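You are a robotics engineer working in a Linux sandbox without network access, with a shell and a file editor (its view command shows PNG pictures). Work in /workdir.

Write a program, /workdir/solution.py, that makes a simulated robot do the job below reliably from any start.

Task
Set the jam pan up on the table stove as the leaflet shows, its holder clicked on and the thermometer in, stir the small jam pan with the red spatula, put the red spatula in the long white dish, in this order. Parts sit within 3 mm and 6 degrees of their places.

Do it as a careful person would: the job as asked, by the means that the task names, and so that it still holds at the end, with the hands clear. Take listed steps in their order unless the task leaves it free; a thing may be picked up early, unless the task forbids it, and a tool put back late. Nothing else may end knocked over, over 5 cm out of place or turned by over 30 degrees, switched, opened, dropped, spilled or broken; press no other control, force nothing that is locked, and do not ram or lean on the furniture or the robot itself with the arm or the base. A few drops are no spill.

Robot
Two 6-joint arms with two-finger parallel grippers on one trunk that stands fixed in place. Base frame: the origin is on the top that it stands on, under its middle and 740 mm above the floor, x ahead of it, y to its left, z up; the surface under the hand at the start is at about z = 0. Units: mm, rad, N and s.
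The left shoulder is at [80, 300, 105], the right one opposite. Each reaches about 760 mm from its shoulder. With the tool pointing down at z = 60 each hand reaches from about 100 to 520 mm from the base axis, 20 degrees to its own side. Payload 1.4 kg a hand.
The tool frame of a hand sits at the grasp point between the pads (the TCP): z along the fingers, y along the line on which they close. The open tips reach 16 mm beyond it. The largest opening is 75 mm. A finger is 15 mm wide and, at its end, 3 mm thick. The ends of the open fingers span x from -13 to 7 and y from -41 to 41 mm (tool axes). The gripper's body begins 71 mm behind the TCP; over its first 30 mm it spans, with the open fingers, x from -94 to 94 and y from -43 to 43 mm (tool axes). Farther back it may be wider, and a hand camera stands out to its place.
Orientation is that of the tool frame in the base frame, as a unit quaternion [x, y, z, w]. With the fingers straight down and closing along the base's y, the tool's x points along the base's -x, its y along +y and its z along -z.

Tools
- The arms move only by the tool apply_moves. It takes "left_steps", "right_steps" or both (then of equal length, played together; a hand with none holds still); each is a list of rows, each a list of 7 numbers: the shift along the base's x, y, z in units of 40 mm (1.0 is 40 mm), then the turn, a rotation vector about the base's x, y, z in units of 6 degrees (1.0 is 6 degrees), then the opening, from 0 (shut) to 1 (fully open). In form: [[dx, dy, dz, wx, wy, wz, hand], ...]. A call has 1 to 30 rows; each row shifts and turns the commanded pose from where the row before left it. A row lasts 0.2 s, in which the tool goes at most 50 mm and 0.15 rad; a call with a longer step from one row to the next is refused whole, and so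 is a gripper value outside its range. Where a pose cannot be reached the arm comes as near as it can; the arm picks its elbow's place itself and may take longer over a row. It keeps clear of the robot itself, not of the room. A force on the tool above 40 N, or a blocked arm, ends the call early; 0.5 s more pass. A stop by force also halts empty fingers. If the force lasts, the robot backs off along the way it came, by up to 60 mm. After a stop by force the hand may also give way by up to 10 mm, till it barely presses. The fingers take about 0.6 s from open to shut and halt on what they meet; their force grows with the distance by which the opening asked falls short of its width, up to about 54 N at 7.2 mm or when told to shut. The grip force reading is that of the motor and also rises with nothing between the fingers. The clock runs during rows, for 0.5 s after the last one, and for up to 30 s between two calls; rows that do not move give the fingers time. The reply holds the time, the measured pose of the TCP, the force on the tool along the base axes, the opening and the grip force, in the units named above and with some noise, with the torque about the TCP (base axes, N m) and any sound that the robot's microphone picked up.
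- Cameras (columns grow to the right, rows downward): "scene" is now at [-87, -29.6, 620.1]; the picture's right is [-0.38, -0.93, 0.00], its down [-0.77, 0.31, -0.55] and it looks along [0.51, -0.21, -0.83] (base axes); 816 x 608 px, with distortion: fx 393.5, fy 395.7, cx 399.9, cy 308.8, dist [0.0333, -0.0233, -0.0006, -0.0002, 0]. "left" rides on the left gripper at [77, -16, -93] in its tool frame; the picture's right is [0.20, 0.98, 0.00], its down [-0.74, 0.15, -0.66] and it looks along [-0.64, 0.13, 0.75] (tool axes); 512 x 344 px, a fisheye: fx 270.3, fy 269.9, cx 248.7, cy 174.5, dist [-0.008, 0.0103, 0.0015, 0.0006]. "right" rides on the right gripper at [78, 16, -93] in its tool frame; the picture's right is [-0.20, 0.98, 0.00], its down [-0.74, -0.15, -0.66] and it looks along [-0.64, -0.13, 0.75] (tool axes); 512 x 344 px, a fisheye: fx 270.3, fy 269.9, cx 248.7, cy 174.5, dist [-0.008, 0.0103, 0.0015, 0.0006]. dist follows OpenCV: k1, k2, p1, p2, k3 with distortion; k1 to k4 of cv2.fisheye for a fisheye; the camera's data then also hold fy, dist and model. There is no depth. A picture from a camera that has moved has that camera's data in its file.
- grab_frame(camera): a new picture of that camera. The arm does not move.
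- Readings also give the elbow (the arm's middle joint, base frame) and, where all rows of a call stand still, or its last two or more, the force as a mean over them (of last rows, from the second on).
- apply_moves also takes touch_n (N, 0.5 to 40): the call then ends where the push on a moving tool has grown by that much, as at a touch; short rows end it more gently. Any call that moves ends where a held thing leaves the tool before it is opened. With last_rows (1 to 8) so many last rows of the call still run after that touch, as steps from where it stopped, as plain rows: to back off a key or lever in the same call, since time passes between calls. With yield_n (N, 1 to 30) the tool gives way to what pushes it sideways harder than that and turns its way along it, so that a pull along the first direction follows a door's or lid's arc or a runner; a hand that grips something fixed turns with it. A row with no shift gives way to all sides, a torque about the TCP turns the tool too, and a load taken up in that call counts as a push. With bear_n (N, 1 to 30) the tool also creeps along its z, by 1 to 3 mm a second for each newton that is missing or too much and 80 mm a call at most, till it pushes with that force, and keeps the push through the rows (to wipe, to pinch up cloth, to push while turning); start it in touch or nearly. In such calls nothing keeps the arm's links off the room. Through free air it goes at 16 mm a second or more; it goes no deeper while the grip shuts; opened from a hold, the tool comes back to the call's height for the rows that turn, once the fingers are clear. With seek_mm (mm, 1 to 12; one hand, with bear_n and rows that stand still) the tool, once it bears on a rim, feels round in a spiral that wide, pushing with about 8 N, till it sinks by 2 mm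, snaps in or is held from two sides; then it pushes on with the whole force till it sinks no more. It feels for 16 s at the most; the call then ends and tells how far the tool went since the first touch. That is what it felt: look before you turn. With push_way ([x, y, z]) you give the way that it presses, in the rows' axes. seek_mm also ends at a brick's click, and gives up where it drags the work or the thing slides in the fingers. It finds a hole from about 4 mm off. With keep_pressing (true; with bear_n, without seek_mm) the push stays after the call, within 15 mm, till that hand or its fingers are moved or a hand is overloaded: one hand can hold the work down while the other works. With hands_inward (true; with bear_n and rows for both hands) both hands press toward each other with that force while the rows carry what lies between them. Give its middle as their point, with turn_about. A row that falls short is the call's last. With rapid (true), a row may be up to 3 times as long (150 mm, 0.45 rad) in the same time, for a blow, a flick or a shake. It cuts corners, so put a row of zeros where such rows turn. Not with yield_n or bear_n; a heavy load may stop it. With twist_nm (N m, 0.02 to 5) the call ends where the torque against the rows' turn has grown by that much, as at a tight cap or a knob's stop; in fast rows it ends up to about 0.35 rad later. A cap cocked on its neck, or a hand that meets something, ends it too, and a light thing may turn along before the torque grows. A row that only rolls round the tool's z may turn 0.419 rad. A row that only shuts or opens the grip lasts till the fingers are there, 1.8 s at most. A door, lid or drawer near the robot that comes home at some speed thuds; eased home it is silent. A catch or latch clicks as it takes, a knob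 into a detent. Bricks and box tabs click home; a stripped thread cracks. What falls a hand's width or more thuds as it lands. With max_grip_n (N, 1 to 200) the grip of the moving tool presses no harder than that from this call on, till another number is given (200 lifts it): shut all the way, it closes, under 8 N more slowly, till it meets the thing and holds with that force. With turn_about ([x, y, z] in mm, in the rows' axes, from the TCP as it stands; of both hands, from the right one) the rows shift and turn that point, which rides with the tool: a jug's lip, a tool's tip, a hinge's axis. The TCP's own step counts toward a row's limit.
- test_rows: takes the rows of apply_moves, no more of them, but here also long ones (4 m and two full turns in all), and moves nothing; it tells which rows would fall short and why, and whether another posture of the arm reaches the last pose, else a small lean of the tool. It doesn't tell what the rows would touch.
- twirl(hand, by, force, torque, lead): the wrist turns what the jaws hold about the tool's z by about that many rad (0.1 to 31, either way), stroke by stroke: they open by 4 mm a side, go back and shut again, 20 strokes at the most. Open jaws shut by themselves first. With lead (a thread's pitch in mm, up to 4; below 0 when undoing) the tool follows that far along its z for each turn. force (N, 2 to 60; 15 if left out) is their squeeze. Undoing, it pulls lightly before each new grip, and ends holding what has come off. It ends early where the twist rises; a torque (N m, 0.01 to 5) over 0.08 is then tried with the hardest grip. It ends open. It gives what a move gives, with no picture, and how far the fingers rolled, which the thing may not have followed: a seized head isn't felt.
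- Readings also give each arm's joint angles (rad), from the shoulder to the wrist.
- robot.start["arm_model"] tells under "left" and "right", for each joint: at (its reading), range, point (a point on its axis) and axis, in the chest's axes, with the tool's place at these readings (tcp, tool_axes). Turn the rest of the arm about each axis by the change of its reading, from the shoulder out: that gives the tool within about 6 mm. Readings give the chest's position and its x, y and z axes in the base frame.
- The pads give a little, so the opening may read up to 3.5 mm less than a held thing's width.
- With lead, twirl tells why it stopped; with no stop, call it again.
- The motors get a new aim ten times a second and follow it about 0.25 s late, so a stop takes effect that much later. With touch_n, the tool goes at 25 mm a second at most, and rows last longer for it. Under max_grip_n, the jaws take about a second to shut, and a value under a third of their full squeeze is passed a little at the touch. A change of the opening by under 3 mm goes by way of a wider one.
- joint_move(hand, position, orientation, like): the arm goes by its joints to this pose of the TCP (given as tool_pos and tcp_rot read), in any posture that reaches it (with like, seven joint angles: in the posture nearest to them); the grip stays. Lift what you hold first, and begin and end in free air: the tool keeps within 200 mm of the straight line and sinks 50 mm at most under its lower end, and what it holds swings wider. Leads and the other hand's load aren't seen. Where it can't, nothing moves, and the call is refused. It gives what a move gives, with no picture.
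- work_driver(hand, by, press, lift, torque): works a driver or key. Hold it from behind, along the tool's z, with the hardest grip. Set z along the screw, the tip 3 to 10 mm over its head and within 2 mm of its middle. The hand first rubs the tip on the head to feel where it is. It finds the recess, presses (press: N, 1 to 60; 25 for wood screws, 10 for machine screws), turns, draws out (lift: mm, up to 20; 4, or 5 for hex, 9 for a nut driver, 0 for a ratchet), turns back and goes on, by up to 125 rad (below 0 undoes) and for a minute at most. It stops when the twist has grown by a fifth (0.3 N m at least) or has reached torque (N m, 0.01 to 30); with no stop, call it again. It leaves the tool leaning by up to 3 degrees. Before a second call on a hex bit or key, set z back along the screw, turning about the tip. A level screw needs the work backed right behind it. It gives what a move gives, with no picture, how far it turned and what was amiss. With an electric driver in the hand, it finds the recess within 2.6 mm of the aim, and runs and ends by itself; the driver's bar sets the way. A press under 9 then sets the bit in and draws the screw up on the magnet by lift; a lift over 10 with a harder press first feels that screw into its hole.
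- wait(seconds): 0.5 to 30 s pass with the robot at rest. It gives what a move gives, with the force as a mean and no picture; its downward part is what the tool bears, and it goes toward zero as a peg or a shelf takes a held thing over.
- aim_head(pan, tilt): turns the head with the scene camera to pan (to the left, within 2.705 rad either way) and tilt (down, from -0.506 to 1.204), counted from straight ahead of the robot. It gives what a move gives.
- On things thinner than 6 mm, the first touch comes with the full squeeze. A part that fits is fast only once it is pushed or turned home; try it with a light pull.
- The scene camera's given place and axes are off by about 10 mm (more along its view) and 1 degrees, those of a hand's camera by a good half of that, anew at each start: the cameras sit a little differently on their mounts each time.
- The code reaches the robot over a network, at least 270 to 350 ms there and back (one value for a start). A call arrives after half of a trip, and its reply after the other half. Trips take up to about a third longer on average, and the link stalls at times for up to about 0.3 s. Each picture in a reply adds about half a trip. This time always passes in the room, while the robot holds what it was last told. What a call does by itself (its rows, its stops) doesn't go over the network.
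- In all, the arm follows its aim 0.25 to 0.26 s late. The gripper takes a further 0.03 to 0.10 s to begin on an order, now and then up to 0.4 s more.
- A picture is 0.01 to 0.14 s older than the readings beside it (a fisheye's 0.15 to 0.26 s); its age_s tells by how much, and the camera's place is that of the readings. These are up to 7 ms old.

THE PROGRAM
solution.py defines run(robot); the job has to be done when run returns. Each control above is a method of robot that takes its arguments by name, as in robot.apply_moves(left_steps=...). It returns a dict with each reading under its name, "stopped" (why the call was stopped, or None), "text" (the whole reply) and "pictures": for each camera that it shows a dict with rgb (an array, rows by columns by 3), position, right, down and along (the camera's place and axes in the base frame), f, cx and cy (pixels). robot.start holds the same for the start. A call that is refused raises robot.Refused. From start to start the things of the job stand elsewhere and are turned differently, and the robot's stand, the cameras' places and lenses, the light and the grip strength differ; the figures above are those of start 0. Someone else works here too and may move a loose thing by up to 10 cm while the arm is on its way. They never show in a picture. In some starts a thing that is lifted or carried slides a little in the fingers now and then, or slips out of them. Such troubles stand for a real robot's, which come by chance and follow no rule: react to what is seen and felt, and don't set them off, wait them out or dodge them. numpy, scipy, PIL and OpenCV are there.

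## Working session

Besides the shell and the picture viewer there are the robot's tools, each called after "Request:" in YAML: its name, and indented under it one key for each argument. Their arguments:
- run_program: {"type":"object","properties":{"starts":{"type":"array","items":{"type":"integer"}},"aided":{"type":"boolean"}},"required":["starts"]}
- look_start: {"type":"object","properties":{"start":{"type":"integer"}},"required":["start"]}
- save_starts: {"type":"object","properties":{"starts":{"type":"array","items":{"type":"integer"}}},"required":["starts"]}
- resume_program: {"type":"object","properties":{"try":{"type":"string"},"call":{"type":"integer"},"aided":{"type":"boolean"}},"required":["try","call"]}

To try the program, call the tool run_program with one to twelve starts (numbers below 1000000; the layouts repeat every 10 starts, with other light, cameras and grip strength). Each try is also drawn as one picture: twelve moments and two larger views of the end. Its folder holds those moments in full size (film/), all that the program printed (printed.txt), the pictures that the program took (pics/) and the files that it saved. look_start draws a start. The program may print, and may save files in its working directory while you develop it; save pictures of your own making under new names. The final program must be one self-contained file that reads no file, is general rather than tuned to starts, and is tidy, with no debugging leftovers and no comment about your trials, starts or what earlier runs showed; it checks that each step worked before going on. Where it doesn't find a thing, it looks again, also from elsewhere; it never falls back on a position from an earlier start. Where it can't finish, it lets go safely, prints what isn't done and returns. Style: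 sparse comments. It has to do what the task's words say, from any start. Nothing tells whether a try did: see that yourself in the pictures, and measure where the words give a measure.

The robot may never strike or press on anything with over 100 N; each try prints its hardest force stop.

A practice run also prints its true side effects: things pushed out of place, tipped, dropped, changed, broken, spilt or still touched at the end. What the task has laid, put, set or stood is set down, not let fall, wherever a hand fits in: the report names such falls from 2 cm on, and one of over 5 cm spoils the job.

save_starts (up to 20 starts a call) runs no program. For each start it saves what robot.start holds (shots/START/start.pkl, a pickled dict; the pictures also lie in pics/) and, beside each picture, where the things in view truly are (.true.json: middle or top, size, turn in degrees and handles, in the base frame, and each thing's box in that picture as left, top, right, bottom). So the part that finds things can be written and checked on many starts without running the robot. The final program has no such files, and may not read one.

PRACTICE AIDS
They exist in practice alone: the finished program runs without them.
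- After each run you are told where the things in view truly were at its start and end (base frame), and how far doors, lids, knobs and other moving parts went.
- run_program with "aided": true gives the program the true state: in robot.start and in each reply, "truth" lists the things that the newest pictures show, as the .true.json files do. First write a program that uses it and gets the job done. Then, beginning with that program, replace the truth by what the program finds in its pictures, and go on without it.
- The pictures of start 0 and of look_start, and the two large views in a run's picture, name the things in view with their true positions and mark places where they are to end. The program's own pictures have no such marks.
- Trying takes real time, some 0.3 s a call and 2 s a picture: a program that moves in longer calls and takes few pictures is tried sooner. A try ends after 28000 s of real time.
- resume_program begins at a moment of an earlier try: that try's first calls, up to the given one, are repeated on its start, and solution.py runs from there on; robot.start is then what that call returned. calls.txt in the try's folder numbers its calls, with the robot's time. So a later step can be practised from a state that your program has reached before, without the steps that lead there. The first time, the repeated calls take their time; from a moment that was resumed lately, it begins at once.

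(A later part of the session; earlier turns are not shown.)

```bash
cd /workdir && cat src/p4_find.py src/p5_plan.py
```

```text
# Finding things

CELL, GRAIN = 50, 2.5
TABLE = np.stack(np.meshgrid(-100 + GRAIN * np.arange(9 * CELL), -1125 + GRAIN * np.arange(16 * CELL), indexing="ij"), -1)


def ground(world, point, name):
    """The height of what a thing at a point would lie on."""
    if name in ("stove", "dish"):
        return 0.0
    for other, top in (("stove", PLATE), ("dish", DISH_FLOOR)):
        if other in world.local and (np.abs(xf(inv(world[other]), point)[0]) < MESH[other].corners.max(0))[:2].all():
            return top
    return BOARD


def edge_maps(shot, height, paints):
    """Seen from straight above: how well each spot passes for the border of a paint, in each of 16 directions."""
    Q = xf(inv(shot.T), np.dstack([TABLE, np.full(TABLE.shape[:2], height)])[2::5, 2::5])
    size = TABLE.shape[1::-1]
    uv = shot.lens(Q)
    blind = ~shot.inside(Q) | shot.under_arm(Q) | shot.under_gripper(uv)
    blind = cv2.resize(np.uint8(blind), size, interpolation=cv2.INTER_NEAREST) > 0
    lab = cv2.remap(shot.lab, cv2.resize(np.float32(uv), size), None, cv2.INTER_LINEAR)
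    contrast = cv2.morphologyEx(lab, cv2.MORPH_GRADIENT, np.ones((3, 3))) ** 2 @ np.ones(3, np.float32)
    contrast /= contrast + 30
    tones, maps = tone(lab), []
    for paint in paints:
        like = likeness(tones, *PAINTS[paint])
        down, across = (cv2.Sobel(like, -1, dx, 1 - dx, ksize=5) / 44 * contrast for dx in (0, 1))
        for a in circle(16):
            step = -np.cos(a) * down - np.sin(a) * across - np.abs(np.sin(a) * down - np.cos(a) * across) * 0.5
            step = cv2.blur(cv2.dilate(np.sqrt(np.float32(step).clip(0, 1)), np.ones((3, 3))), (3, 3))
            maps.append(np.where(blind, 60, 255 * step).astype(np.uint8))
    return np.array(maps)


def guesses(world, shot, name, rests, near=None):
    """Scored poses at which a thing's silhouette fits a picture."""
    mesh, eye, pad = MESH[name], shot.T[:3, 3], 2 * CELL
    paints = np.unique(mesh.paints)
    base = ground(world, np.zeros(3) if near is None else near, name)
    height = base + xf(rests[0], mesh.middle)[0, 2]
    maps = np.pad(edge_maps(shot, height, paints), ((0, 0), (pad, pad), (pad, pad)))
    windows = np.lib.stride_tricks.sliding_window_view(maps, (CELL, CELL), (1, 2))
    span = 2 * PI / PARTS[name].symmetry
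    turns = np.concatenate([turn(UP, np.arange(0, span, 7 / mesh.radius)) @ rest for rest in rests])
    turns[:, :2, 3] -= xf(turns, mesh.middle[None])[:, 0, :2]
    found = []
    for i, j in product(range(CELL, 7 * CELL, CELL), range(2 * CELL, 14 * CELL, CELL)):
        centre = np.r_[TABLE[i + CELL // 2, j + CELL // 2], base]
        if near is not None and norm((centre - near)[:2]) > 230:
            continue
        if unit(eye - centre)[2] < 0.3 or not shot.inside(xf(inv(shot.T), centre), -40)[0]:
            continue
        for T in shift(*centre) @ turns:
            P, D, N, paint = mesh.edge_points(xf(inv(T), eye)[0], 0.004, 110)
            rim = N.any(1)
            rays, D, N = xf(T, P[rim]) - eye, D[rim] @ T[:3, :3].T, N[rim] @ T[:3, :3].T
            at = (eye[:2] + rays[:, :2] * (height - eye[2]) / rays[:, 2:] - centre[:2]) / GRAIN
            at = np.rint(at).clip(-pad, pad).astype(int) + [i + pad, j + pad]
            out = np.cross(rays, D)
            out *= np.sign(np.sum(out * N, 1))[:, None]
            way = np.rint(np.arctan2(out[:, 1], out[:, 0]) * 8 / PI).astype(int) % 16
            score = windows[16 * np.searchsorted(paints, paint[rim]) + way, at[:, 0], at[:, 1]].sum(0, np.uint16)
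            best = np.array(np.unravel_index(score.argmax(), score.shape))
            found.append((score.max() / rim.sum(), shift(*(best - CELL // 2) * GRAIN) @ T))
    found = sorted(found, key=lambda item: -item[0])[:40]
    rays = [xf(T, mesh.middle)[0] - eye for _, T in found]
    return [(score, shift(*ray * (ground(world, eye + ray, name) - base) / ray[2]) @ T)
            for (score, T), ray in zip(found, rays)]


def locate(world, shots, name, rests, near=None):
    """Looks for a thing all over some pictures and enters it where they agree on it."""
    skin, radius = MESH[name].skin, MESH[name].radius
    found = [guess for shot in shots for guess in guesses(world, world.recall(shot), name, rests, near)]
    others = set(world.things()) - {name, "pan", "dish", *world.riders(name)}
    beliefs = dict(world.local), dict(world.parent), world.P.copy()
    tried, best = [], (0.0,)
    for _, T in sorted(found, key=lambda guess: -guess[0]):
        if len(tried) > 7 + 3 * len(rests) or best[0] > 0.95:
            break
        if (any(norm(xf(T - K, skin), axis=1).max() < 0.3 * radius for K in tried)
                or any(np.mean(gap_to(other, xf(inv(world[other]) @ T, skin)) < 0) > 0.1 for other in others)):
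            continue
        tried.append(T)
        world.enter(name, T, 5, 300 / radius)
        fits = [(shot, world.measure(world.recall(shot), name, False)) for shot in shots]
        fits = [(merit(name, fit), fit.share ** 2, shot, fit) for shot, fit in fits if fit]
        total = sum(m * w for m, w, *_ in fits) / (sum(w for _, w, *_ in fits) + 0.2)
        if total > best[0]:
            best = total, T, *max(fits, key=lambda f: f[0] * f[1])[2:]
    if best[0] < 0.66:
        world.local, world.parent, world.P = beliefs
        return False
    _, T, shot, fit = best
    world.enter(name, T, 15, 600 / radius)
    world.correct(world.recall(shot).camera, name, fit)
    world.recall(shots[-1])
    return True


def notch_votes(world, shot):
    """How much the crown's top stands out from its neighbourhood, all round its edge."""
    probe = np.array(list(product(np.linspace(-4.5, 4.5, 13), (-22, -23.5, -25), [16.3])))
    Q = xf(world.relative(shot.camera, "crown")[0] @ turn(UP, circle(72)), probe)
    spots = Q.mean(1)
    hidden = ~shot.inside(spots, 12) | shot.under_arm(spots) | shot.under_gripper(shot.lens(Q)).any(1)
    for tris in world.screens(shot, "crown"):
        hidden |= behind(spots, tris)
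    colour = cv2.remap(shot.lab, np.float32(shot.lens(Q)), None, cv2.INTER_LINEAR).mean(1)
    colour[hidden] = np.nan
    votes = np.sum((colour - np.roll(colour, 5, 0)) * (colour - np.roll(colour, -5, 0)), 1)
    return gaussian_filter1d(np.nan_to_num(votes).clip(0) ** 0.5, 1, mode="wrap")


def turn_votes(world, shot, name):
    """How much a picture speaks for each of the turns in which a thing's body looks the same."""
    if name == "crown":
        return notch_votes(world, shot)
    T, screens, votes = world.relative(shot.camera, name)[0], world.screens(shot, name), []
    for spin in turn(UP, circle(PARTS[name].symmetry)):
        outline = Outline(shot, MESH[name], T @ spin, screens, 2500)
        marked = np.isin(outline.paints, ["white", "black", "red"])
        r, quality = outline.offsets(1.5) if marked.any() else np.zeros((2, outline.count))
        votes.append(np.sum((quality * np.exp(-0.5 * (r / 1.3) ** 2) - 0.25)[marked]))
    return np.array(votes)


def review(world, shots, names, former=None):
    """Refines things by pictures, and tells by knob, ribs and notch which way stove, pan and crown face."""
    votes = {}
    for shot in shots:
        for name in {"stove", "pan", "crown"} & set(world.observe(world.recall(shot), names)):
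            votes[name] = votes.get(name, 0) + turn_votes(world, shot, name)
    for name, tally in votes.items():
        spins = circle(len(tally))
        if name in (former or {}):
            tally = tally + 2 * np.cos(heading(world[name]) + spins - heading(former[name]))
        world.attach(name, world.parent[name], 0, 3 * (name == "crown"), spins[tally.argmax()])


# Planning

class Trouble(Exception):
    """Something did not go as planned."""


class Lost(Trouble):
    def __init__(self, name):
        super().__init__(f"the {name} is not where it was")
        self.name = name


def block(x0, x1, y0, y1, z0, z1):
    def distance(P):
        d = np.maximum([x0, y0, z0] - P, P - [x1, y1, z1])
        return norm(d.clip(0), axis=-1) + np.minimum(d.max(-1), 0)
    return distance


def tube(r0, r1, z0, z1):
    section = block(r0 or -r1, r1, -999, 999, z0, z1)
    return lambda P: section(np.stack([np.hypot(P[..., 0], P[..., 1]), 0 * P[..., 1], P[..., 2]], -1))


def around(count, solid):
    return [lambda P, R=R: solid(P @ R) for R in rot(np.outer(circle(count), UP))]


SOLIDS = {
    "stove": [block(-121, 121, -121, 121, 0, PLATE), block(59, 86, -132, -120, 16, 42), tube(0, 10, 0, 65),
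              block(-3, 3, -28, -22, 0, 72)],
    "crown": [tube(0, 28, 0, 16)], "lid": [tube(0, 27, 0, 16)],
    "support": [tube(81, 88, 0, 8), *around(4, block(36, 87, -3, 3, 29, 35)), *around(4, block(81, 87, -3, 3, 0, 43))],
    "pan": [tube(73, 77, 0, 75), tube(0, 75, 0, 40), *around(2, block(75, 110, -33, 33, 63, 72)),
            block(-16, 16, 76, 82, 53, 74)],
    "holder": [block(-18, 18, -14, 2, 0, 28), block(-9, 9, 2, 14, 2, 32)],
    "thermometer": [block(-14, 14, -5, 5, 0, 205)],
    "spatula": [block(-26, 26, -3, 3, 0, 75), block(-9, 9, -4, 4, 75, 250)],
    "dish": [block(-145, 145, -45, 45, 0, DISH_FLOOR), *around(2, block(-145, 145, 41, 45, 0, 15)),
             *around(2, block(138, 145, -45, 45, 0, 15))]}


def gap_to(name, P):
    return np.min([solid(P) for solid in SOLIDS[name]], 0)


Grip = namedtuple("Grip", "grasps costs widths opening force weight")
Places = namedtuple("Places", "poses costs sweep")
BACK_OFF = shift(z=-45)


def make_grip(name, force, weight, *kinds):
    """Tool poses on a thing. Each kind has spots (y along the closing line, z toward the upright hand),
    tilts in degrees, depths of the fingertips below the spot, and the width between the fingers."""
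    grasps, costs, widths = map(np.array, zip(*[
        (spot @ turn(UP, flip) @ turn(Y_AXIS, PI - tilt) @ shift(depth / 7, 0, depth - 15),
         1.5 * np.sin(tilt) ** 2 + 2 * (depth != depths[0]) + rank, width)
        for rank, (spots, tilts, depths, width) in enumerate(kinds)
        for spot, flip, tilt, depth in product(spots, circle(2), np.radians(tilts), depths)]))
    palm = xf_balls(grasps, np.r_[palm_balls("left"), palm_balls("right")])
    free = (gap_to(name, palm[..., :3]) - palm[..., 3]).min(1) > 4
    return Grip(grasps[free], costs[free], widths[free], min(widths.max() + 20, 75), force, weight)


ACROSS, FLAT = turn(UP, PI / 2), turn(Y_AXIS, PI / 2)
GRIPS = {name: make_grip(name, *rest) for name, *rest in (
    ("crown", 30, 1.5, (turn(UP, np.radians(range(30, 151, 15))) @ shift(z=10), [-15, 0, 15, 28], [6], 57.6)),
    ("lid", 25, 0, (turn(UP, circle(12)[:6]) @ shift(z=12), [0, 14, 26], [3.5], 52.8)),
    ("support", 200, 1.5, (turn(UP, circle(4)) @ shift(54, 0, 32), [-15, 0, 15, 30], [13], 5.8)),
    ("pan", 200, 5, (turn(UP, np.radians([-38, 38, *range(135, 226, 15)])) @ shift(0, 76, 62) @ turn(X_AXIS, -2 * DEG),
                     [0, 10, 20, 30], [15], 3.1)),
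    ("holder", 200, 0, ([shift(0, -5.5, 24) @ ACROSS], range(-20, 41, 10), [4], 35.8),
     ([shift(z=20)], [10, 20, 30], [14], 27.7)),
    ("thermometer", 25, 0, (shift(z=[75, 120, 187]) @ ACROSS @ FLAT, range(0, 360, 15), [10, 3], 28),
     (shift(z=[120, 187]) @ FLAT, range(0, 360, 15), [14], 8)),
    ("spatula", 200, 0, (shift(z=[130, 230]) @ ACROSS @ FLAT, range(0, 360, 15), [10, 3], 18.4),
     (shift(z=[130, 230]) @ FLAT, range(0, 360, 15), [14], 8.2)))}


def lifted(*heights):
    return shift(z=np.array(heights, float))


class Planner:
    """Knows what is in the way, and chooses grasps, routes and lookouts."""

    def __init__(self, world):
        self.world, self.first, self.meetings = world, {}, {}
        self.unknown = np.ones(TABLE.shape[:2], np.uint8)
        self.height, self.room = np.full(TABLE.shape[:2], 115.0), [tube(0, 45, 0, 900)]

    def cells(self, P):
        return np.clip((P[:, :2] - TABLE[0, 0]) / GRAIN, 0, np.array(TABLE.shape[:2]) - 1).astype(np.int32)

    def footprint(self, name):
        return cv2.convexHull(self.cells(xf(self.world[name], MESH[name].skin))[:, ::-1].copy())

    def map_room(self):
        """Takes all that lies away from the job's things for clutter, and what lies beyond them for walls."""
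        world, spots = self.world, []
        for name in world.things():
            self.first.setdefault(name, world[name])
            spots.append(xf(world[name], MESH[name].skin))
            cv2.fillConvexPoly(self.unknown, self.footprint(name), 0)
        spots, dish = np.concatenate(spots), world.middle("dish")
        self.unknown[TABLE[..., 0] < spots[:, 0].min() + 30] = 0
        self.height = np.clip(1.6 * (GRAIN * cv2.distanceTransform(self.unknown, cv2.DIST_L2, 3) - 25), BOARD, 115)
        cv2.fillConvexPoly(self.height, self.footprint("dish"), 0)
        low, high, far = min(spots[:, 1].min(), -300) - 140, max(spots[:, 1].max(), 300) + 140, spots[:, 0].max()
        self.room[1:] = [lambda P: np.min([P[:, 1] - low, high - P[:, 1], far + 100 - P[:, 0]], 0),
                         lambda P: np.maximum(0.8 * (far - 80 - P[:, 0]) + 0.6 * P[:, 2], 155 - np.abs(P[:, 1] - dish[1]))]

    def clearance(self, balls, without=()):
        """How far sets of balls stay from the room and from the things."""
        P = balls[..., :3].reshape(-1, 3)
        gap = np.min([P[:, 2] - self.height[tuple(self.cells(P).T)]] + [solid(P) for solid in self.room], 0)
        for name in set(self.world.things()) - set(without):
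            T, mesh = self.world[name], MESH[name]
            near = np.flatnonzero(norm(P - xf(T, mesh.middle), axis=1) < mesh.radius + 90)
            if len(near):
                gap[near] = np.minimum(gap[near], gap_to(name, xf(inv(T), P[near])))
        return (gap.reshape(balls.shape[:-1]) - balls[..., 3] * 1.15).min(-1)

    def carried(self, hand):
        """Balls in the tool's frame that cover its fingers and what they hold."""
        world = self.world
        skins = [xf(inv(world[hand]) @ world[name], MESH[name].skin) for name in world.riders(hand)]
        return np.concatenate([finger_balls(world.opening[hand])] + [dots(skin) for skin in skins])

    def freedom(self, hand, other_postures=()):
        """A function that tells how far postures keep an arm and its load from everything else."""
        world, other, carried = self.world, OTHER[hand], self.carried(hand)
        neighbour = np.concatenate(world.balls(other, np.array([world.posture(other), *other_postures]), self.carried(other)))
        foot = np.array([[60, 300 * SIDE[hand], 40, 60]])

        def gaps(q):
            balls = world.balls(hand, q, carried)
            return np.min([self.clearance(balls[:, 3:], world.riders(hand)), ball_gap(balls, neighbour) - 5,
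                           ball_gap(balls[:, 13:], balls[:, :8]), ball_gap(balls[:, 13:], foot)], 0)
        return gaps

    def within_limits(self, hand, q):
        offset = self.world.values[hand + " joints"]
        return np.clip(q, Q_LOW + offset + 0.04, Q_HIGH + offset - 0.04)

    def route(self, hand, goal):
        """Postures between which an arm can go straight to a goal; a pan stays level."""
        world, start, gaps = self.world, self.world.posture(hand), self.freedom(hand)
        level = world.local["pan"] if "pan" in world.riders(hand) else None
        ends = np.array([start, goal])
        end_gaps, end_spots = gaps(ends), world.tool(hand, ends)[:, :3, 3]

        def risk(q):
            T = world.tool(hand, q)
            wanted = np.minimum(end_gaps - 2 + 0.25 * norm(T[:, None, :3, 3] - end_spots, axis=2), 25).min(1)
            short = wanted - gaps(q)
            if level is not None:
                short = np.maximum(short, 3 * (np.arccos((T @ level)[:, 2, 2].clip(-1, 1)) / DEG - 7))
            return np.where(short > np.maximum(0.7 * wanted, 3), np.inf, short.clip(0) / 30)

        for count in (0, 40, 150, 400):
            T = world.tool(hand, start + RANDOM.random((count + 1, 1)) * (goal - start))
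            offsets = RANDOM.normal(size=(count + 1, 3)) * count ** 0.5 * [6, 6, 4] + [-20, 0, 50]
            if level is None:
                vias = world.reach(hand, pose(p=offsets) @ T)[0] + RANDOM.normal(size=(count + 1, 6)) * count / 1500
            else:
                T = T @ level
                T = pose(p=T[:, :3, 3] + offsets) @ turn(UP, heading(T) + RANDOM.normal(0, 0.2, count + 1))
                vias = world.reach(hand, T @ inv(level))[0]
            vias = self.within_limits(hand, vias)
            nodes = np.r_[ends, vias[np.isfinite(risk(vias))][:count]]
            lengths = norm((nodes[:, None] - nodes) * [1, 1, 1, 0.6, 0.5, 0.4], axis=2) + 0.05
            costs, checked = lengths.copy(), set()
            for _ in range(20 + count):
                totals, before = dijkstra(costs, indices=1, return_predecessors=True)
                if totals[0] > lengths[0, 1] + 0.02 + count / 30:
                    break
                path = [0]
                while path[-1] != 1:
                    path.append(before[path[-1]])
                legs = set(zip(path, path[1:])) - checked
                if not legs:
                    return nodes[path[1:]]
                for i, j in legs:
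                    costs[i, j] = costs[j, i] = lengths[i, j] + risk(
                        np.linspace(nodes[i], nodes[j], int(lengths[i, j] / 0.03) + 2)[1:-1]).sum()
                    checked |= {(i, j), (j, i)}
        raise Trouble(f"the {hand} arm finds no free way")

    def lookout(self, hand, point, other_postures=(), watch=True):
        """A posture well clear of the other arm's coming ones, from which the hand's camera sees a point."""
        world, count = self.world, 6000
        rays = unit(RANDOM.normal(size=(count, 3)) * [1, 1, 0.4] - 0.8 * UP)
        distance = 170 + 500 * RANDOM.random(count) ** 2
        right = unit(np.cross(RANDOM.normal(size=(count, 3)) + 2 * UP, rays))
        cameras = pose(np.stack([right, np.cross(rays, right), rays], -1), point - distance[:, None] * rays)
        q, margin = world.reach(hand, cameras @ turn(X_AXIS, -0.2) @ inv(world.local[hand + " camera"]))
        costs = watch * distance / 100 + 0.3 * norm(q - world.posture(hand), axis=1)
        best = np.flatnonzero(margin > 0.1)
        best = best[np.argsort(costs[best])]
        gaps, other = self.freedom(hand, other_postures), OTHER[hand]
        screen = world.balls(other, [world.posture(other), *other_postures][-1])
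        for k in np.array_split(best, len(best) // 30 + 1):
            sight = dots(np.linspace(point - 45 * rays[k], cameras[k, :3, 3], 12, axis=1))
            hidden = np.minimum(ball_gap(sight, screen) - 15, self.clearance(sight, world.riders(other))) < 5
            free = (gaps(q[k]) > 40) & ~(hidden & watch)
            if free.any():
                return q[k[free.argmax()]]
        return world.posture(hand)

    def grasp_costs(self, hand, name, places, grasps):
        """How awkward it is to take or leave a thing at each place with each grasp."""
        world = self.world
        tools = (places.poses[:, None] @ grasps)[:, :, None]
        q, margin = world.reach(hand, np.concatenate([tools @ BACK_OFF, places.sweep @ tools], 2))
        margin = margin.min(2)
        costs, ok = np.full(margin.shape, np.inf), margin > 0.02
        balls = world.balls(hand, q[ok], finger_balls(GRIPS[name].opening))[:, :, 3:]
        gap = self.clearance(balls, [name, *world.riders(name)]).min(1)
        gap = np.minimum(gap, ball_gap(balls[:, 0, 10:25], balls[:, 0, :5]))
        costs[ok] = np.where(gap > -1, 0.12 / margin[ok] + 5 / (gap.clip(-1) + 2), np.inf)
        return costs + np.reshape(places.costs, (-1, 1))

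    def table_stops(self, name):
        """Free places on the boards at which a thing can be set down for a new grasp."""
        if name not in ("pan", "holder", "crown", "support"):
            return Places(np.zeros((0, 4, 4)), 0, lifted(0))
        pan, support, crown = (self.first[other][:3, 3] for other in ("pan", "support", "crown"))
        spots = np.array([pan, 0.75 * pan + 0.25 * support, 0.45 * pan + 0.55 * support, crown]) * [1, 1, 0]
        poses = np.concatenate(pose(p=spots + BOARD * UP)[:, None] @ turn(UP, circle(24)))
        skins = xf_balls(shift(z=15) @ poses, dots(MESH[name].skin))
        return Places(poses[self.clearance(skins, [name]) > 12], 5, lifted(0, 40))

    def handovers(self, name):
        """The cost of passing a thing between each left and each right grasp, and where to do it."""
        if name not in self.meetings:
            count, grip = 400, GRIPS[name]
            poses = pose(Rotation.from_quat(RANDOM.normal(size=(count, 4))).as_matrix(),
                         RANDOM.uniform([220, -130, 180], [450, 130, 400], (count, 3))) @ pose(p=-MESH[name].middle)
            places = Places(poses[self.clearance(xf_balls(poses, dots(MESH[name].skin)), [name]) > 40], 2, lifted(0))
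            left, right = (np.float32(self.grasp_costs(hand, name, places, grip.grasps)) for hand in SIDE)
            bodies = [xf_balls(grip.grasps, np.r_[palm_balls(hand), finger_balls(grip.opening)[::3]]) for hand in SIDE]
            gap = np.array([ball_gap(body, bodies[1]) for body in bodies[0]])
            best = np.array([(column[:, None] + right).argmin(0) for column in left.T])
            costs = np.take_along_axis(left.T, best, 1) + np.take_along_axis(right, best, 0)
            self.meetings[name] = np.where(gap > 25, costs + 40 / gap.clip(25), np.inf), places.poses[best]
        return self.meetings[name]

    def plan(self, name, goal, afterwards=None):
        """The next step that brings a thing to a goal: its kind, the hand, the index of its grasp or place, and the place."""
        world, grip, holder = self.world, GRIPS[name], self.world.holder_of(name)
        grasps, entry, steps = {hand: grip.grasps.copy() for hand in SIDE}, {}, {}
        held = norm((grip.grasps - inv(world.local[name])) * [1, 1, 1, 0.02], axis=(1, 2)).argmin()
        for hand in SIDE:
            entry[hand] = np.full(len(grip.grasps), np.inf)
            if hand == holder:
                entry[hand][held], grasps[hand][held] = 0, inv(world.local[name])
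            elif not holder:
                way = norm(world.reach(hand, world[name] @ grip.grasps @ BACK_OFF)[0] - world.posture(hand), axis=1)
                here = Places(world[name][None], 0, lifted(0, 30))
                entry[hand] = self.grasp_costs(hand, name, here, grip.grasps)[0] + grip.costs + way.clip(0, 0.5)
            steps[hand] = {"finish": self.grasp_costs(hand, name, goal, grasps[hand])}
            if afterwards:
                steps[hand]["finish"] += self.grasp_costs(hand, name, afterwards, grasps[hand]).min(0).clip(0, 15)

        def remaining(hand):
            return np.min([costs.min(0, initial=np.inf) for costs in steps[hand].values()], 0)

        if min((entry[hand] + remaining(hand)).min() for hand in SIDE) > 8:
            stops = self.table_stops(name)
            at_stop = {hand: self.grasp_costs(hand, name, stops, grasps[hand]) for hand in SIDE}
            for _ in range(2):
                onward = {hand: remaining(hand) + grip.costs for hand in SIDE}
                from_stop = np.min([(at_stop[hand] + onward[hand]).min(1) for hand in SIDE], 0)
                for hand in SIDE:
                    steps[hand]["rest"] = at_stop[hand] + from_stop[:, None]
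                    if name in ("thermometer", "spatula"):
                        passing = self.handovers(name)[0]
                        steps[hand]["pass"] = (passing.T if hand == "left" else passing) + onward[OTHER[hand]][:, None]
        hand = min(SIDE, key=lambda hand: (entry[hand] + remaining(hand)).min())
        totals = entry[hand] + remaining(hand)
        self.total = totals.min()
        if np.isinf(totals.min()):
            raise Trouble(f"no grasp brings the {name} to its place")
        if not holder:
            return "take", hand, totals.argmin(), None
        kind = min(steps[hand], key=lambda kind: steps[hand][kind][:, held].min(initial=np.inf))
        k = steps[hand][kind][:, held].argmin()
        if kind == "pass":
            return kind, hand, k, self.handovers(name)[1][(held, k) if hand == "left" else (k, held)]
        return kind, hand, k, (stops if kind == "rest" else goal).poses[k]
```

```bash
cd /workdir && cat dev/tail.py dev/mk.py dev/p.sh dev/v.py dev/lib.py dev/ed.py; ls runs
```

```text
# ---- development harness ----
import pickle, copy, time, traceback, sys, os
np.set_printoptions(precision=1, suppress=True, linewidth=200)
TRUE={'stove':('table stove',[0,-6,35.5]),'crown':('brass burner crown',[0,1,8]),'lid':('small burner lid',[0,0,8]),'support':('pan support',[0,0,21.5]),
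   'pan':('small jam pan',[0,2.5,37.5]),'holder':('thermometer holder',[0,0,16]),'thermometer':('sugar thermometer',[0,0,102.5]),'spatula':('red spatula',[0,0,125])}
def sixd(T): return six(T)*[1,1,1,1/DEG,1/DEG,1/DEG]
class Spy:
    def __init__(s, robot):
        s.r, s.start, s.Refused, s.n, s.t, s.truth = robot, robot.start, robot.Refused, 0, 0, {}
    def __getattr__(s, name):
        def call(**k):
            s.n += 1
            r = getattr(s.r, name)(**k)
            s.t = r.get('time', s.t)
            if name == 'grab_frame':
                s.truth.update({t['name']: t for t in r.get('truth', [])})
            else:
                s.reply = r
                odd = [l for l in r['text'].split('\n') if l.split(':')[0] not in KNOWN and 'joints allow' not in l and 'mean force' not in l]
                if odd or r['stopped']: say('  TEXT', r['stopped'], ' | '.join(odd)[:400])
            return r
        return call
KNOWN = set()
LOG = {'obs': [], 'drive': []}
def say(*a): print('%d %.0f' % (SPY.n, SPY.t), *a, flush=True)
def hook(cls, name):
    def deco(f):
        old = getattr(cls, name)
        setattr(cls, name, lambda self, *a, **k: f(old, self, *a, **k))
    return deco
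@hook(World, 'shot')
def _(old, W, camera, picture, q=None):
    LOG['obs'].append(dict(n=SPY.n, cam=camera, world=copy.deepcopy(W), truth=list(SPY.truth.values()), q=q, pic=dict(picture, rgb=cv2.imencode('.png', picture['rgb'])[1])))
    return old(W, camera, picture, q)
@hook(World, 'observe')
def _(old, W, shot, names=None):
    before = {n: W.relative(shot.camera, n)[0] for n in W.things()}
    seen = old(W, shot, names)
    if names and len(names) < 9:
        LOG['obs'][-1]['names'] = list(names)
        say('    see#%d' % (len(LOG['obs']) - 1), shot.camera[:-7], *['%s %.2f/%.2f d%.1f' % (n[:5], merit(n, seen[n]), seen[n].share, apart(before[n], W.relative(shot.camera, n)[0], MESH[n].skin)) if n in seen else n[:5] + ' --' for n in dict.fromkeys(names)])
    return seen
@hook(Arm, 'drive')
def _(old, A, postures, free):
    lead = A.lead.copy()
    old(A, postures, free)
    W, h = A.world, A.hand
    LOG['drive'].append(dict(n=SPY.n, hand=h, last=A.last, q=W.q[h], lead=lead, free=free, bearing=A.bearing, yielding=A.yielding(postures[-1]), F=np.r_[SPY.reply[h + '_force'], SPY.reply[h + '_torque']]))
    say('    go', h[0], len(postures), W[h][:3, 3].round(), 'off', (W[h] - W.tool(h, postures[-1]))[:3, 3], 'dq', np.array2string((W.q[h] - A.last[1]) / DEG * 100, precision=0), 'F', SPY.reply[h + '_force'], 'op', W.opening[h])
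@hook(Arm, 'grip')
def _(old, A, *a):
    old(A, *a); say('   grip', A.hand, a, A.world.opening[A.hand], SPY.reply[A.hand + '_finger_force'])
@hook(Planner, 'plan')
def _(old, P, name, *a):
    r = old(P, name, *a); say('PLAN', name, r[:3], '%.1f' % P.total); return r
@hook(Cook, 'steer')
def _(old, C, hand, target, *a, **k):
    n = SPY.n
    try: return old(C, hand, target, *a, **k)
    finally: say('  steer', SPY.n - n, 'calls', sixd(inv(C.world[hand]) @ target()))
def report(C, only=None):
    W = C.world
    for n, s in SEATS.items():
        if W.parent.get(n) == s.base and only in (n, None): say(' SEAT', n, min((sixd(inv(W[s.base] @ S) @ W[n]) for S in s.poses), key=norm))
def save_state(C, tag):
    if os.path.exists('state_%s.pkl' % tag): return
    arms = {h: {k: v for k, v in vars(a).items() if k != 'robot'} for h, a in C.arms.items()}
    pickle.dump((C.world.__dict__, {k: v for k, v in vars(C.planner).items() if k in ('first', 'unknown')}, {h: {k: v for k, v in a.items() if k != 'world'} for h, a in arms.items()}, SPY.n, SPY.first), open('state_%s.pkl' % tag, 'wb'))
    say('STATE', tag, 'cpu %.0f' % time.process_time())
@hook(Cook, 'fit')
def _(old, C, name):
    if name in SKIP: return
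    if name == STOP: raise KeyboardInterrupt
    save_state(C, name); old(C, name); report(C, name)
for _n in ('stir', 'lay'):
    @hook(Cook, _n)
    def _(old, C, name=_n):
        if name in SKIP: return
        if name == STOP: raise KeyboardInterrupt
        save_state(C, name); old(C); report(C)
@hook(Cook, 'recover')
def _(old, C, trouble):
    say('TROUBLE', trouble); old(C, trouble)
@hook(Cook, 'search')
def _(old, C, name):
    old(C, name); say('FOUND', name, sixd(C.world[name]))
@hook(Cook, 'survey')
def _(old, C):
    if not RESUME: return old(C)
    w, p, arms, SPY.n, _ = STATE
    vars(C.world).update(w); vars(C.planner).update(p); C.planner.map_room()
    for h in SIDE: vars(C.arms[h]).update(arms[h])
real_run = run
def run(robot):
    global SPY, STATE
    SPY = Spy(robot)
    if RESUME:
        STATE = pickle.load(open(RESUME, 'rb')); SPY.start = STATE[-1]
    SPY.first = SPY.start
    KNOWN.update(SPY.start)
    try: real_run(SPY)
    except KeyboardInterrupt: pass
    except Exception: traceback.print_exc(file=sys.stdout)
    finally:
        for o in LOG['obs']: o['world'] = vars(o['world'])
        pickle.dump(LOG, open('log.pkl', 'wb')); say('END cpu %.0f' % time.process_time()); print(' ' * 2500)
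"""mk.py [stop=NAME] [resume=RUN:NAME] | final"""
import sys,glob
src=''.join(open(f).read() for f in sorted(glob.glob('/workdir/src/p*.py')))
a=dict(x.split('=') for x in sys.argv[1:] if '=' in x)
if 'final' not in sys.argv:
    order=['crown','lid','support','pan','holder','thermometer','stir','lay']
    res,skip=None,[]
    if 'resume' in a:
        r,n=a['resume'].split(':');res=f'/workdir/runs/{r}/state_{n}.pkl';skip=order[:order.index(n)]
        import pickle;print('call',pickle.load(open(res,'rb'))[3])
    src+=open('/workdir/dev/tail.py').read()+f"STOP={a.get('stop')!r}\nRESUME={res!r}\nSKIP={skip!r}\n"
    if 'extra' in a: src+=open('/workdir/dev/'+a['extra']).read()
compile(src,'s','exec');open('/workdir/solution.py','w').write(src);print(src.count('\n'),'lines')
#!/bin/bash
# p.sh run [from-pattern]
f=$(ls -d /workdir/runs/$1*|head -1)/printed.txt
sed -n "/${2:-STATE}/,\$p" $f | sed 's/  */ /g; s/\[ /[/g; s/\.\([] ]\)/\1/g; s/np.int64//' | grep -v -e '^ *[~^]*$' -e 'File "sol' -e 'setattr(cls' -e 'real_run' | cut -c1-${W:-220}
"""v.py run i[:name] ...  overlay (whole picture or close-up on a thing; raw + fitted)"""
from lib import *
ims=[]
for a in sys.argv[2:]:
    i,*n=a.split(':');W,sh,o=replay(sys.argv[1],int(i))
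    if not n:
        im=overlay(W,sh,1.5 if sh.fisheye else 768/816);im=im[:516] 
        ims.append(label(im,a));continue
    n=n[0];T,_,S=W.relative(sh.camera,n);f=W.measure(sh,n)
    print(a,o['cam'],'sd',np.sqrt(np.diag(S))*[1,1,1,57,57,57],f and ('merit %.2f score %.2f border %.2f count %d share %.2f'%(merit(n,f),f.score,f.border,f.count,f.share),sixd(inv(T)@f.T)))
    T=f.T if f else T
    im=np.hstack([closeup(sh,T,x,MESH[n].middle,MESH[n].radius*1.3,384) for x in (None,W.tracer(sh,n)(T))])
    ims.append(label(im,a))
h=max(im.shape[0] for im in ims);ims=[np.pad(im,((0,h-im.shape[0]),(0,768-im.shape[1]),(0,0))) for im in ims]
if len(ims)>1 and len(ims)%2: ims.append(0*ims[0])
show(np.vstack([np.hstack(ims[i:i+2]) for i in range(0,len(ims),2)]))
import os
os.environ['OMP_NUM_THREADS']='1';os.environ['OPENBLAS_NUM_THREADS']='1'
import glob,pickle,sys,time,json
for f in sorted(glob.glob('/workdir/src/p*.py')): exec(compile(open(f).read(),f,'exec'))
from mont import grid,bgr,lab as label
cv2.setNumThreads(1)
np.set_printoptions(precision=2,suppress=True,linewidth=190)
TRUE={'stove':('table stove',[0,-6,35.5]),'crown':('brass burner crown',[0,1,8]),'lid':('small burner lid',[0,0,8]),'support':('pan support',[0,0,21.5]),
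   'pan':('small jam pan',[0,2.5,37.5]),'holder':('thermometer holder',[0,0,16]),'thermometer':('sugar thermometer',[0,0,102.5]),'spatula':('red spatula',[0,0,125]),
   'tool board':('tool board',[0,0,20]),'pan board':('pan board',[0,0,5]),'dish':('stove dish',[0,0,4])}
def truth_poses(tr):
    tr={t['name']:t for t in tr};out={}
    for n,(name,c) in TRUE.items():
        if name not in tr: continue
        t=tr[name]
        if n=='dish': out[n]=shift(*t['top'][:2])@turn(UP,t['yaw']*DEG);continue
        p=np.array(t['centre'],float);p[2]=np.mean(t['foot_top_z'])
        R=rot([0,0,(t['yaw']+45*(n=='support'))*DEG])@rot([t['tilt']*DEG*(1 if n=='holder' else -1),0,0])
        out[n]=pose(R,p-R@c)
    return out
def sixd(T): return six(T)*[1,1,1,1/DEG,1/DEG,1/DEG]
def rgb_of(shot): return (255*np.clip(cv2.cvtColor(shot.lab,cv2.COLOR_Lab2BGR),0,1)**.7).astype(np.uint8)
def overlay(W,shot,k=2,names=None):
    im=cv2.resize(rgb_of(shot),None,fx=k,fy=k,interpolation=cv2.INTER_CUBIC)
    for n in names or W.things():
        o=W.tracer(shot,n)(W.relative(shot.camera,n)[0])
        for u in (o.uv+.5)*k-.5: cv2.circle(im,tuple((u*16).astype(int)),8,(0,255,0),-1,cv2.LINE_AA,4)
    return im
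def closeup(shot,T,o,P,rad,size=380):
    X=xf(T,np.array([P],float))[0];uv=shot.lens(X);r=rad*shot.f[0]/norm(X)
    k=size/(2*r)*(-1 if shot.fisheye else 1);A=np.array([[k,0,size/2-k*uv[0]],[0,k,size/2-k*uv[1]]])
    im=cv2.warpAffine(rgb_of(shot),A,(size,size),flags=cv2.INTER_CUBIC)
    for u in (o.uv if o else []): cv2.circle(im,tuple(((A[:,:2]@u+A[:,2])*16).astype(int)),12,(0,255,0),-1,cv2.LINE_AA,4)
    return im
def show(im,name='a'): cv2.imwrite(f'/workdir/tmp/{name}.png',im)
def load(run):
    L=pickle.load(open(f'/workdir/runs/{run}/log.pkl','rb'))
    st=int(run.split('start')[1]);s=pickle.load(open(f'/workdir/shots/{st}/start.pkl','rb'))
    O={}
    for l in L: O.update(truth_poses(l.get('truth',[])))
    return s,L,O
_logs={}
def getlog(run):
    run=glob.glob(f'/workdir/runs/{run}*')[0] if not os.path.exists(f'/workdir/runs/{run}') else f'/workdir/runs/{run}'
    if run not in _logs: _logs.clear();_logs[run]=pickle.load(open(run+'/log.pkl','rb'))
    return _logs[run]
def replay(run,i):
    import copy
    o=getlog(run)['obs'][i];W=World.__new__(World);vars(W).update(copy.deepcopy(o['world']))
    pic=dict(o['pic'],rgb=cv2.imdecode(o['pic']['rgb'],1))
    return W,W.shot(o['cam'],pic,o['q']),o
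def edit(f,*pairs):
    f='/workdir/src/'+f;s=open(f).read()
    for a,b in zip(pairs[::2],pairs[1::2]):
        if isinstance(a,tuple):
            i=s.index(a[0]);j=s.index(a[1],i) if a[1] else len(s);s=s[:i]+b+s[j:]
        else:
            assert s.count(a)==1,(s.count(a),a);s=s.replace(a,b)
    open(f,'w').write(s)
002_start1
003_start1
004_start9
005_start1
005_start15
005_start3
006_start1
007_start0
007_start1
007_start2
007_start3
007_start4
007_start5
007_start6
007_start7
007_start8
007_start9
008_start1
009_start1
009_start2
009_start4
010_start4
```

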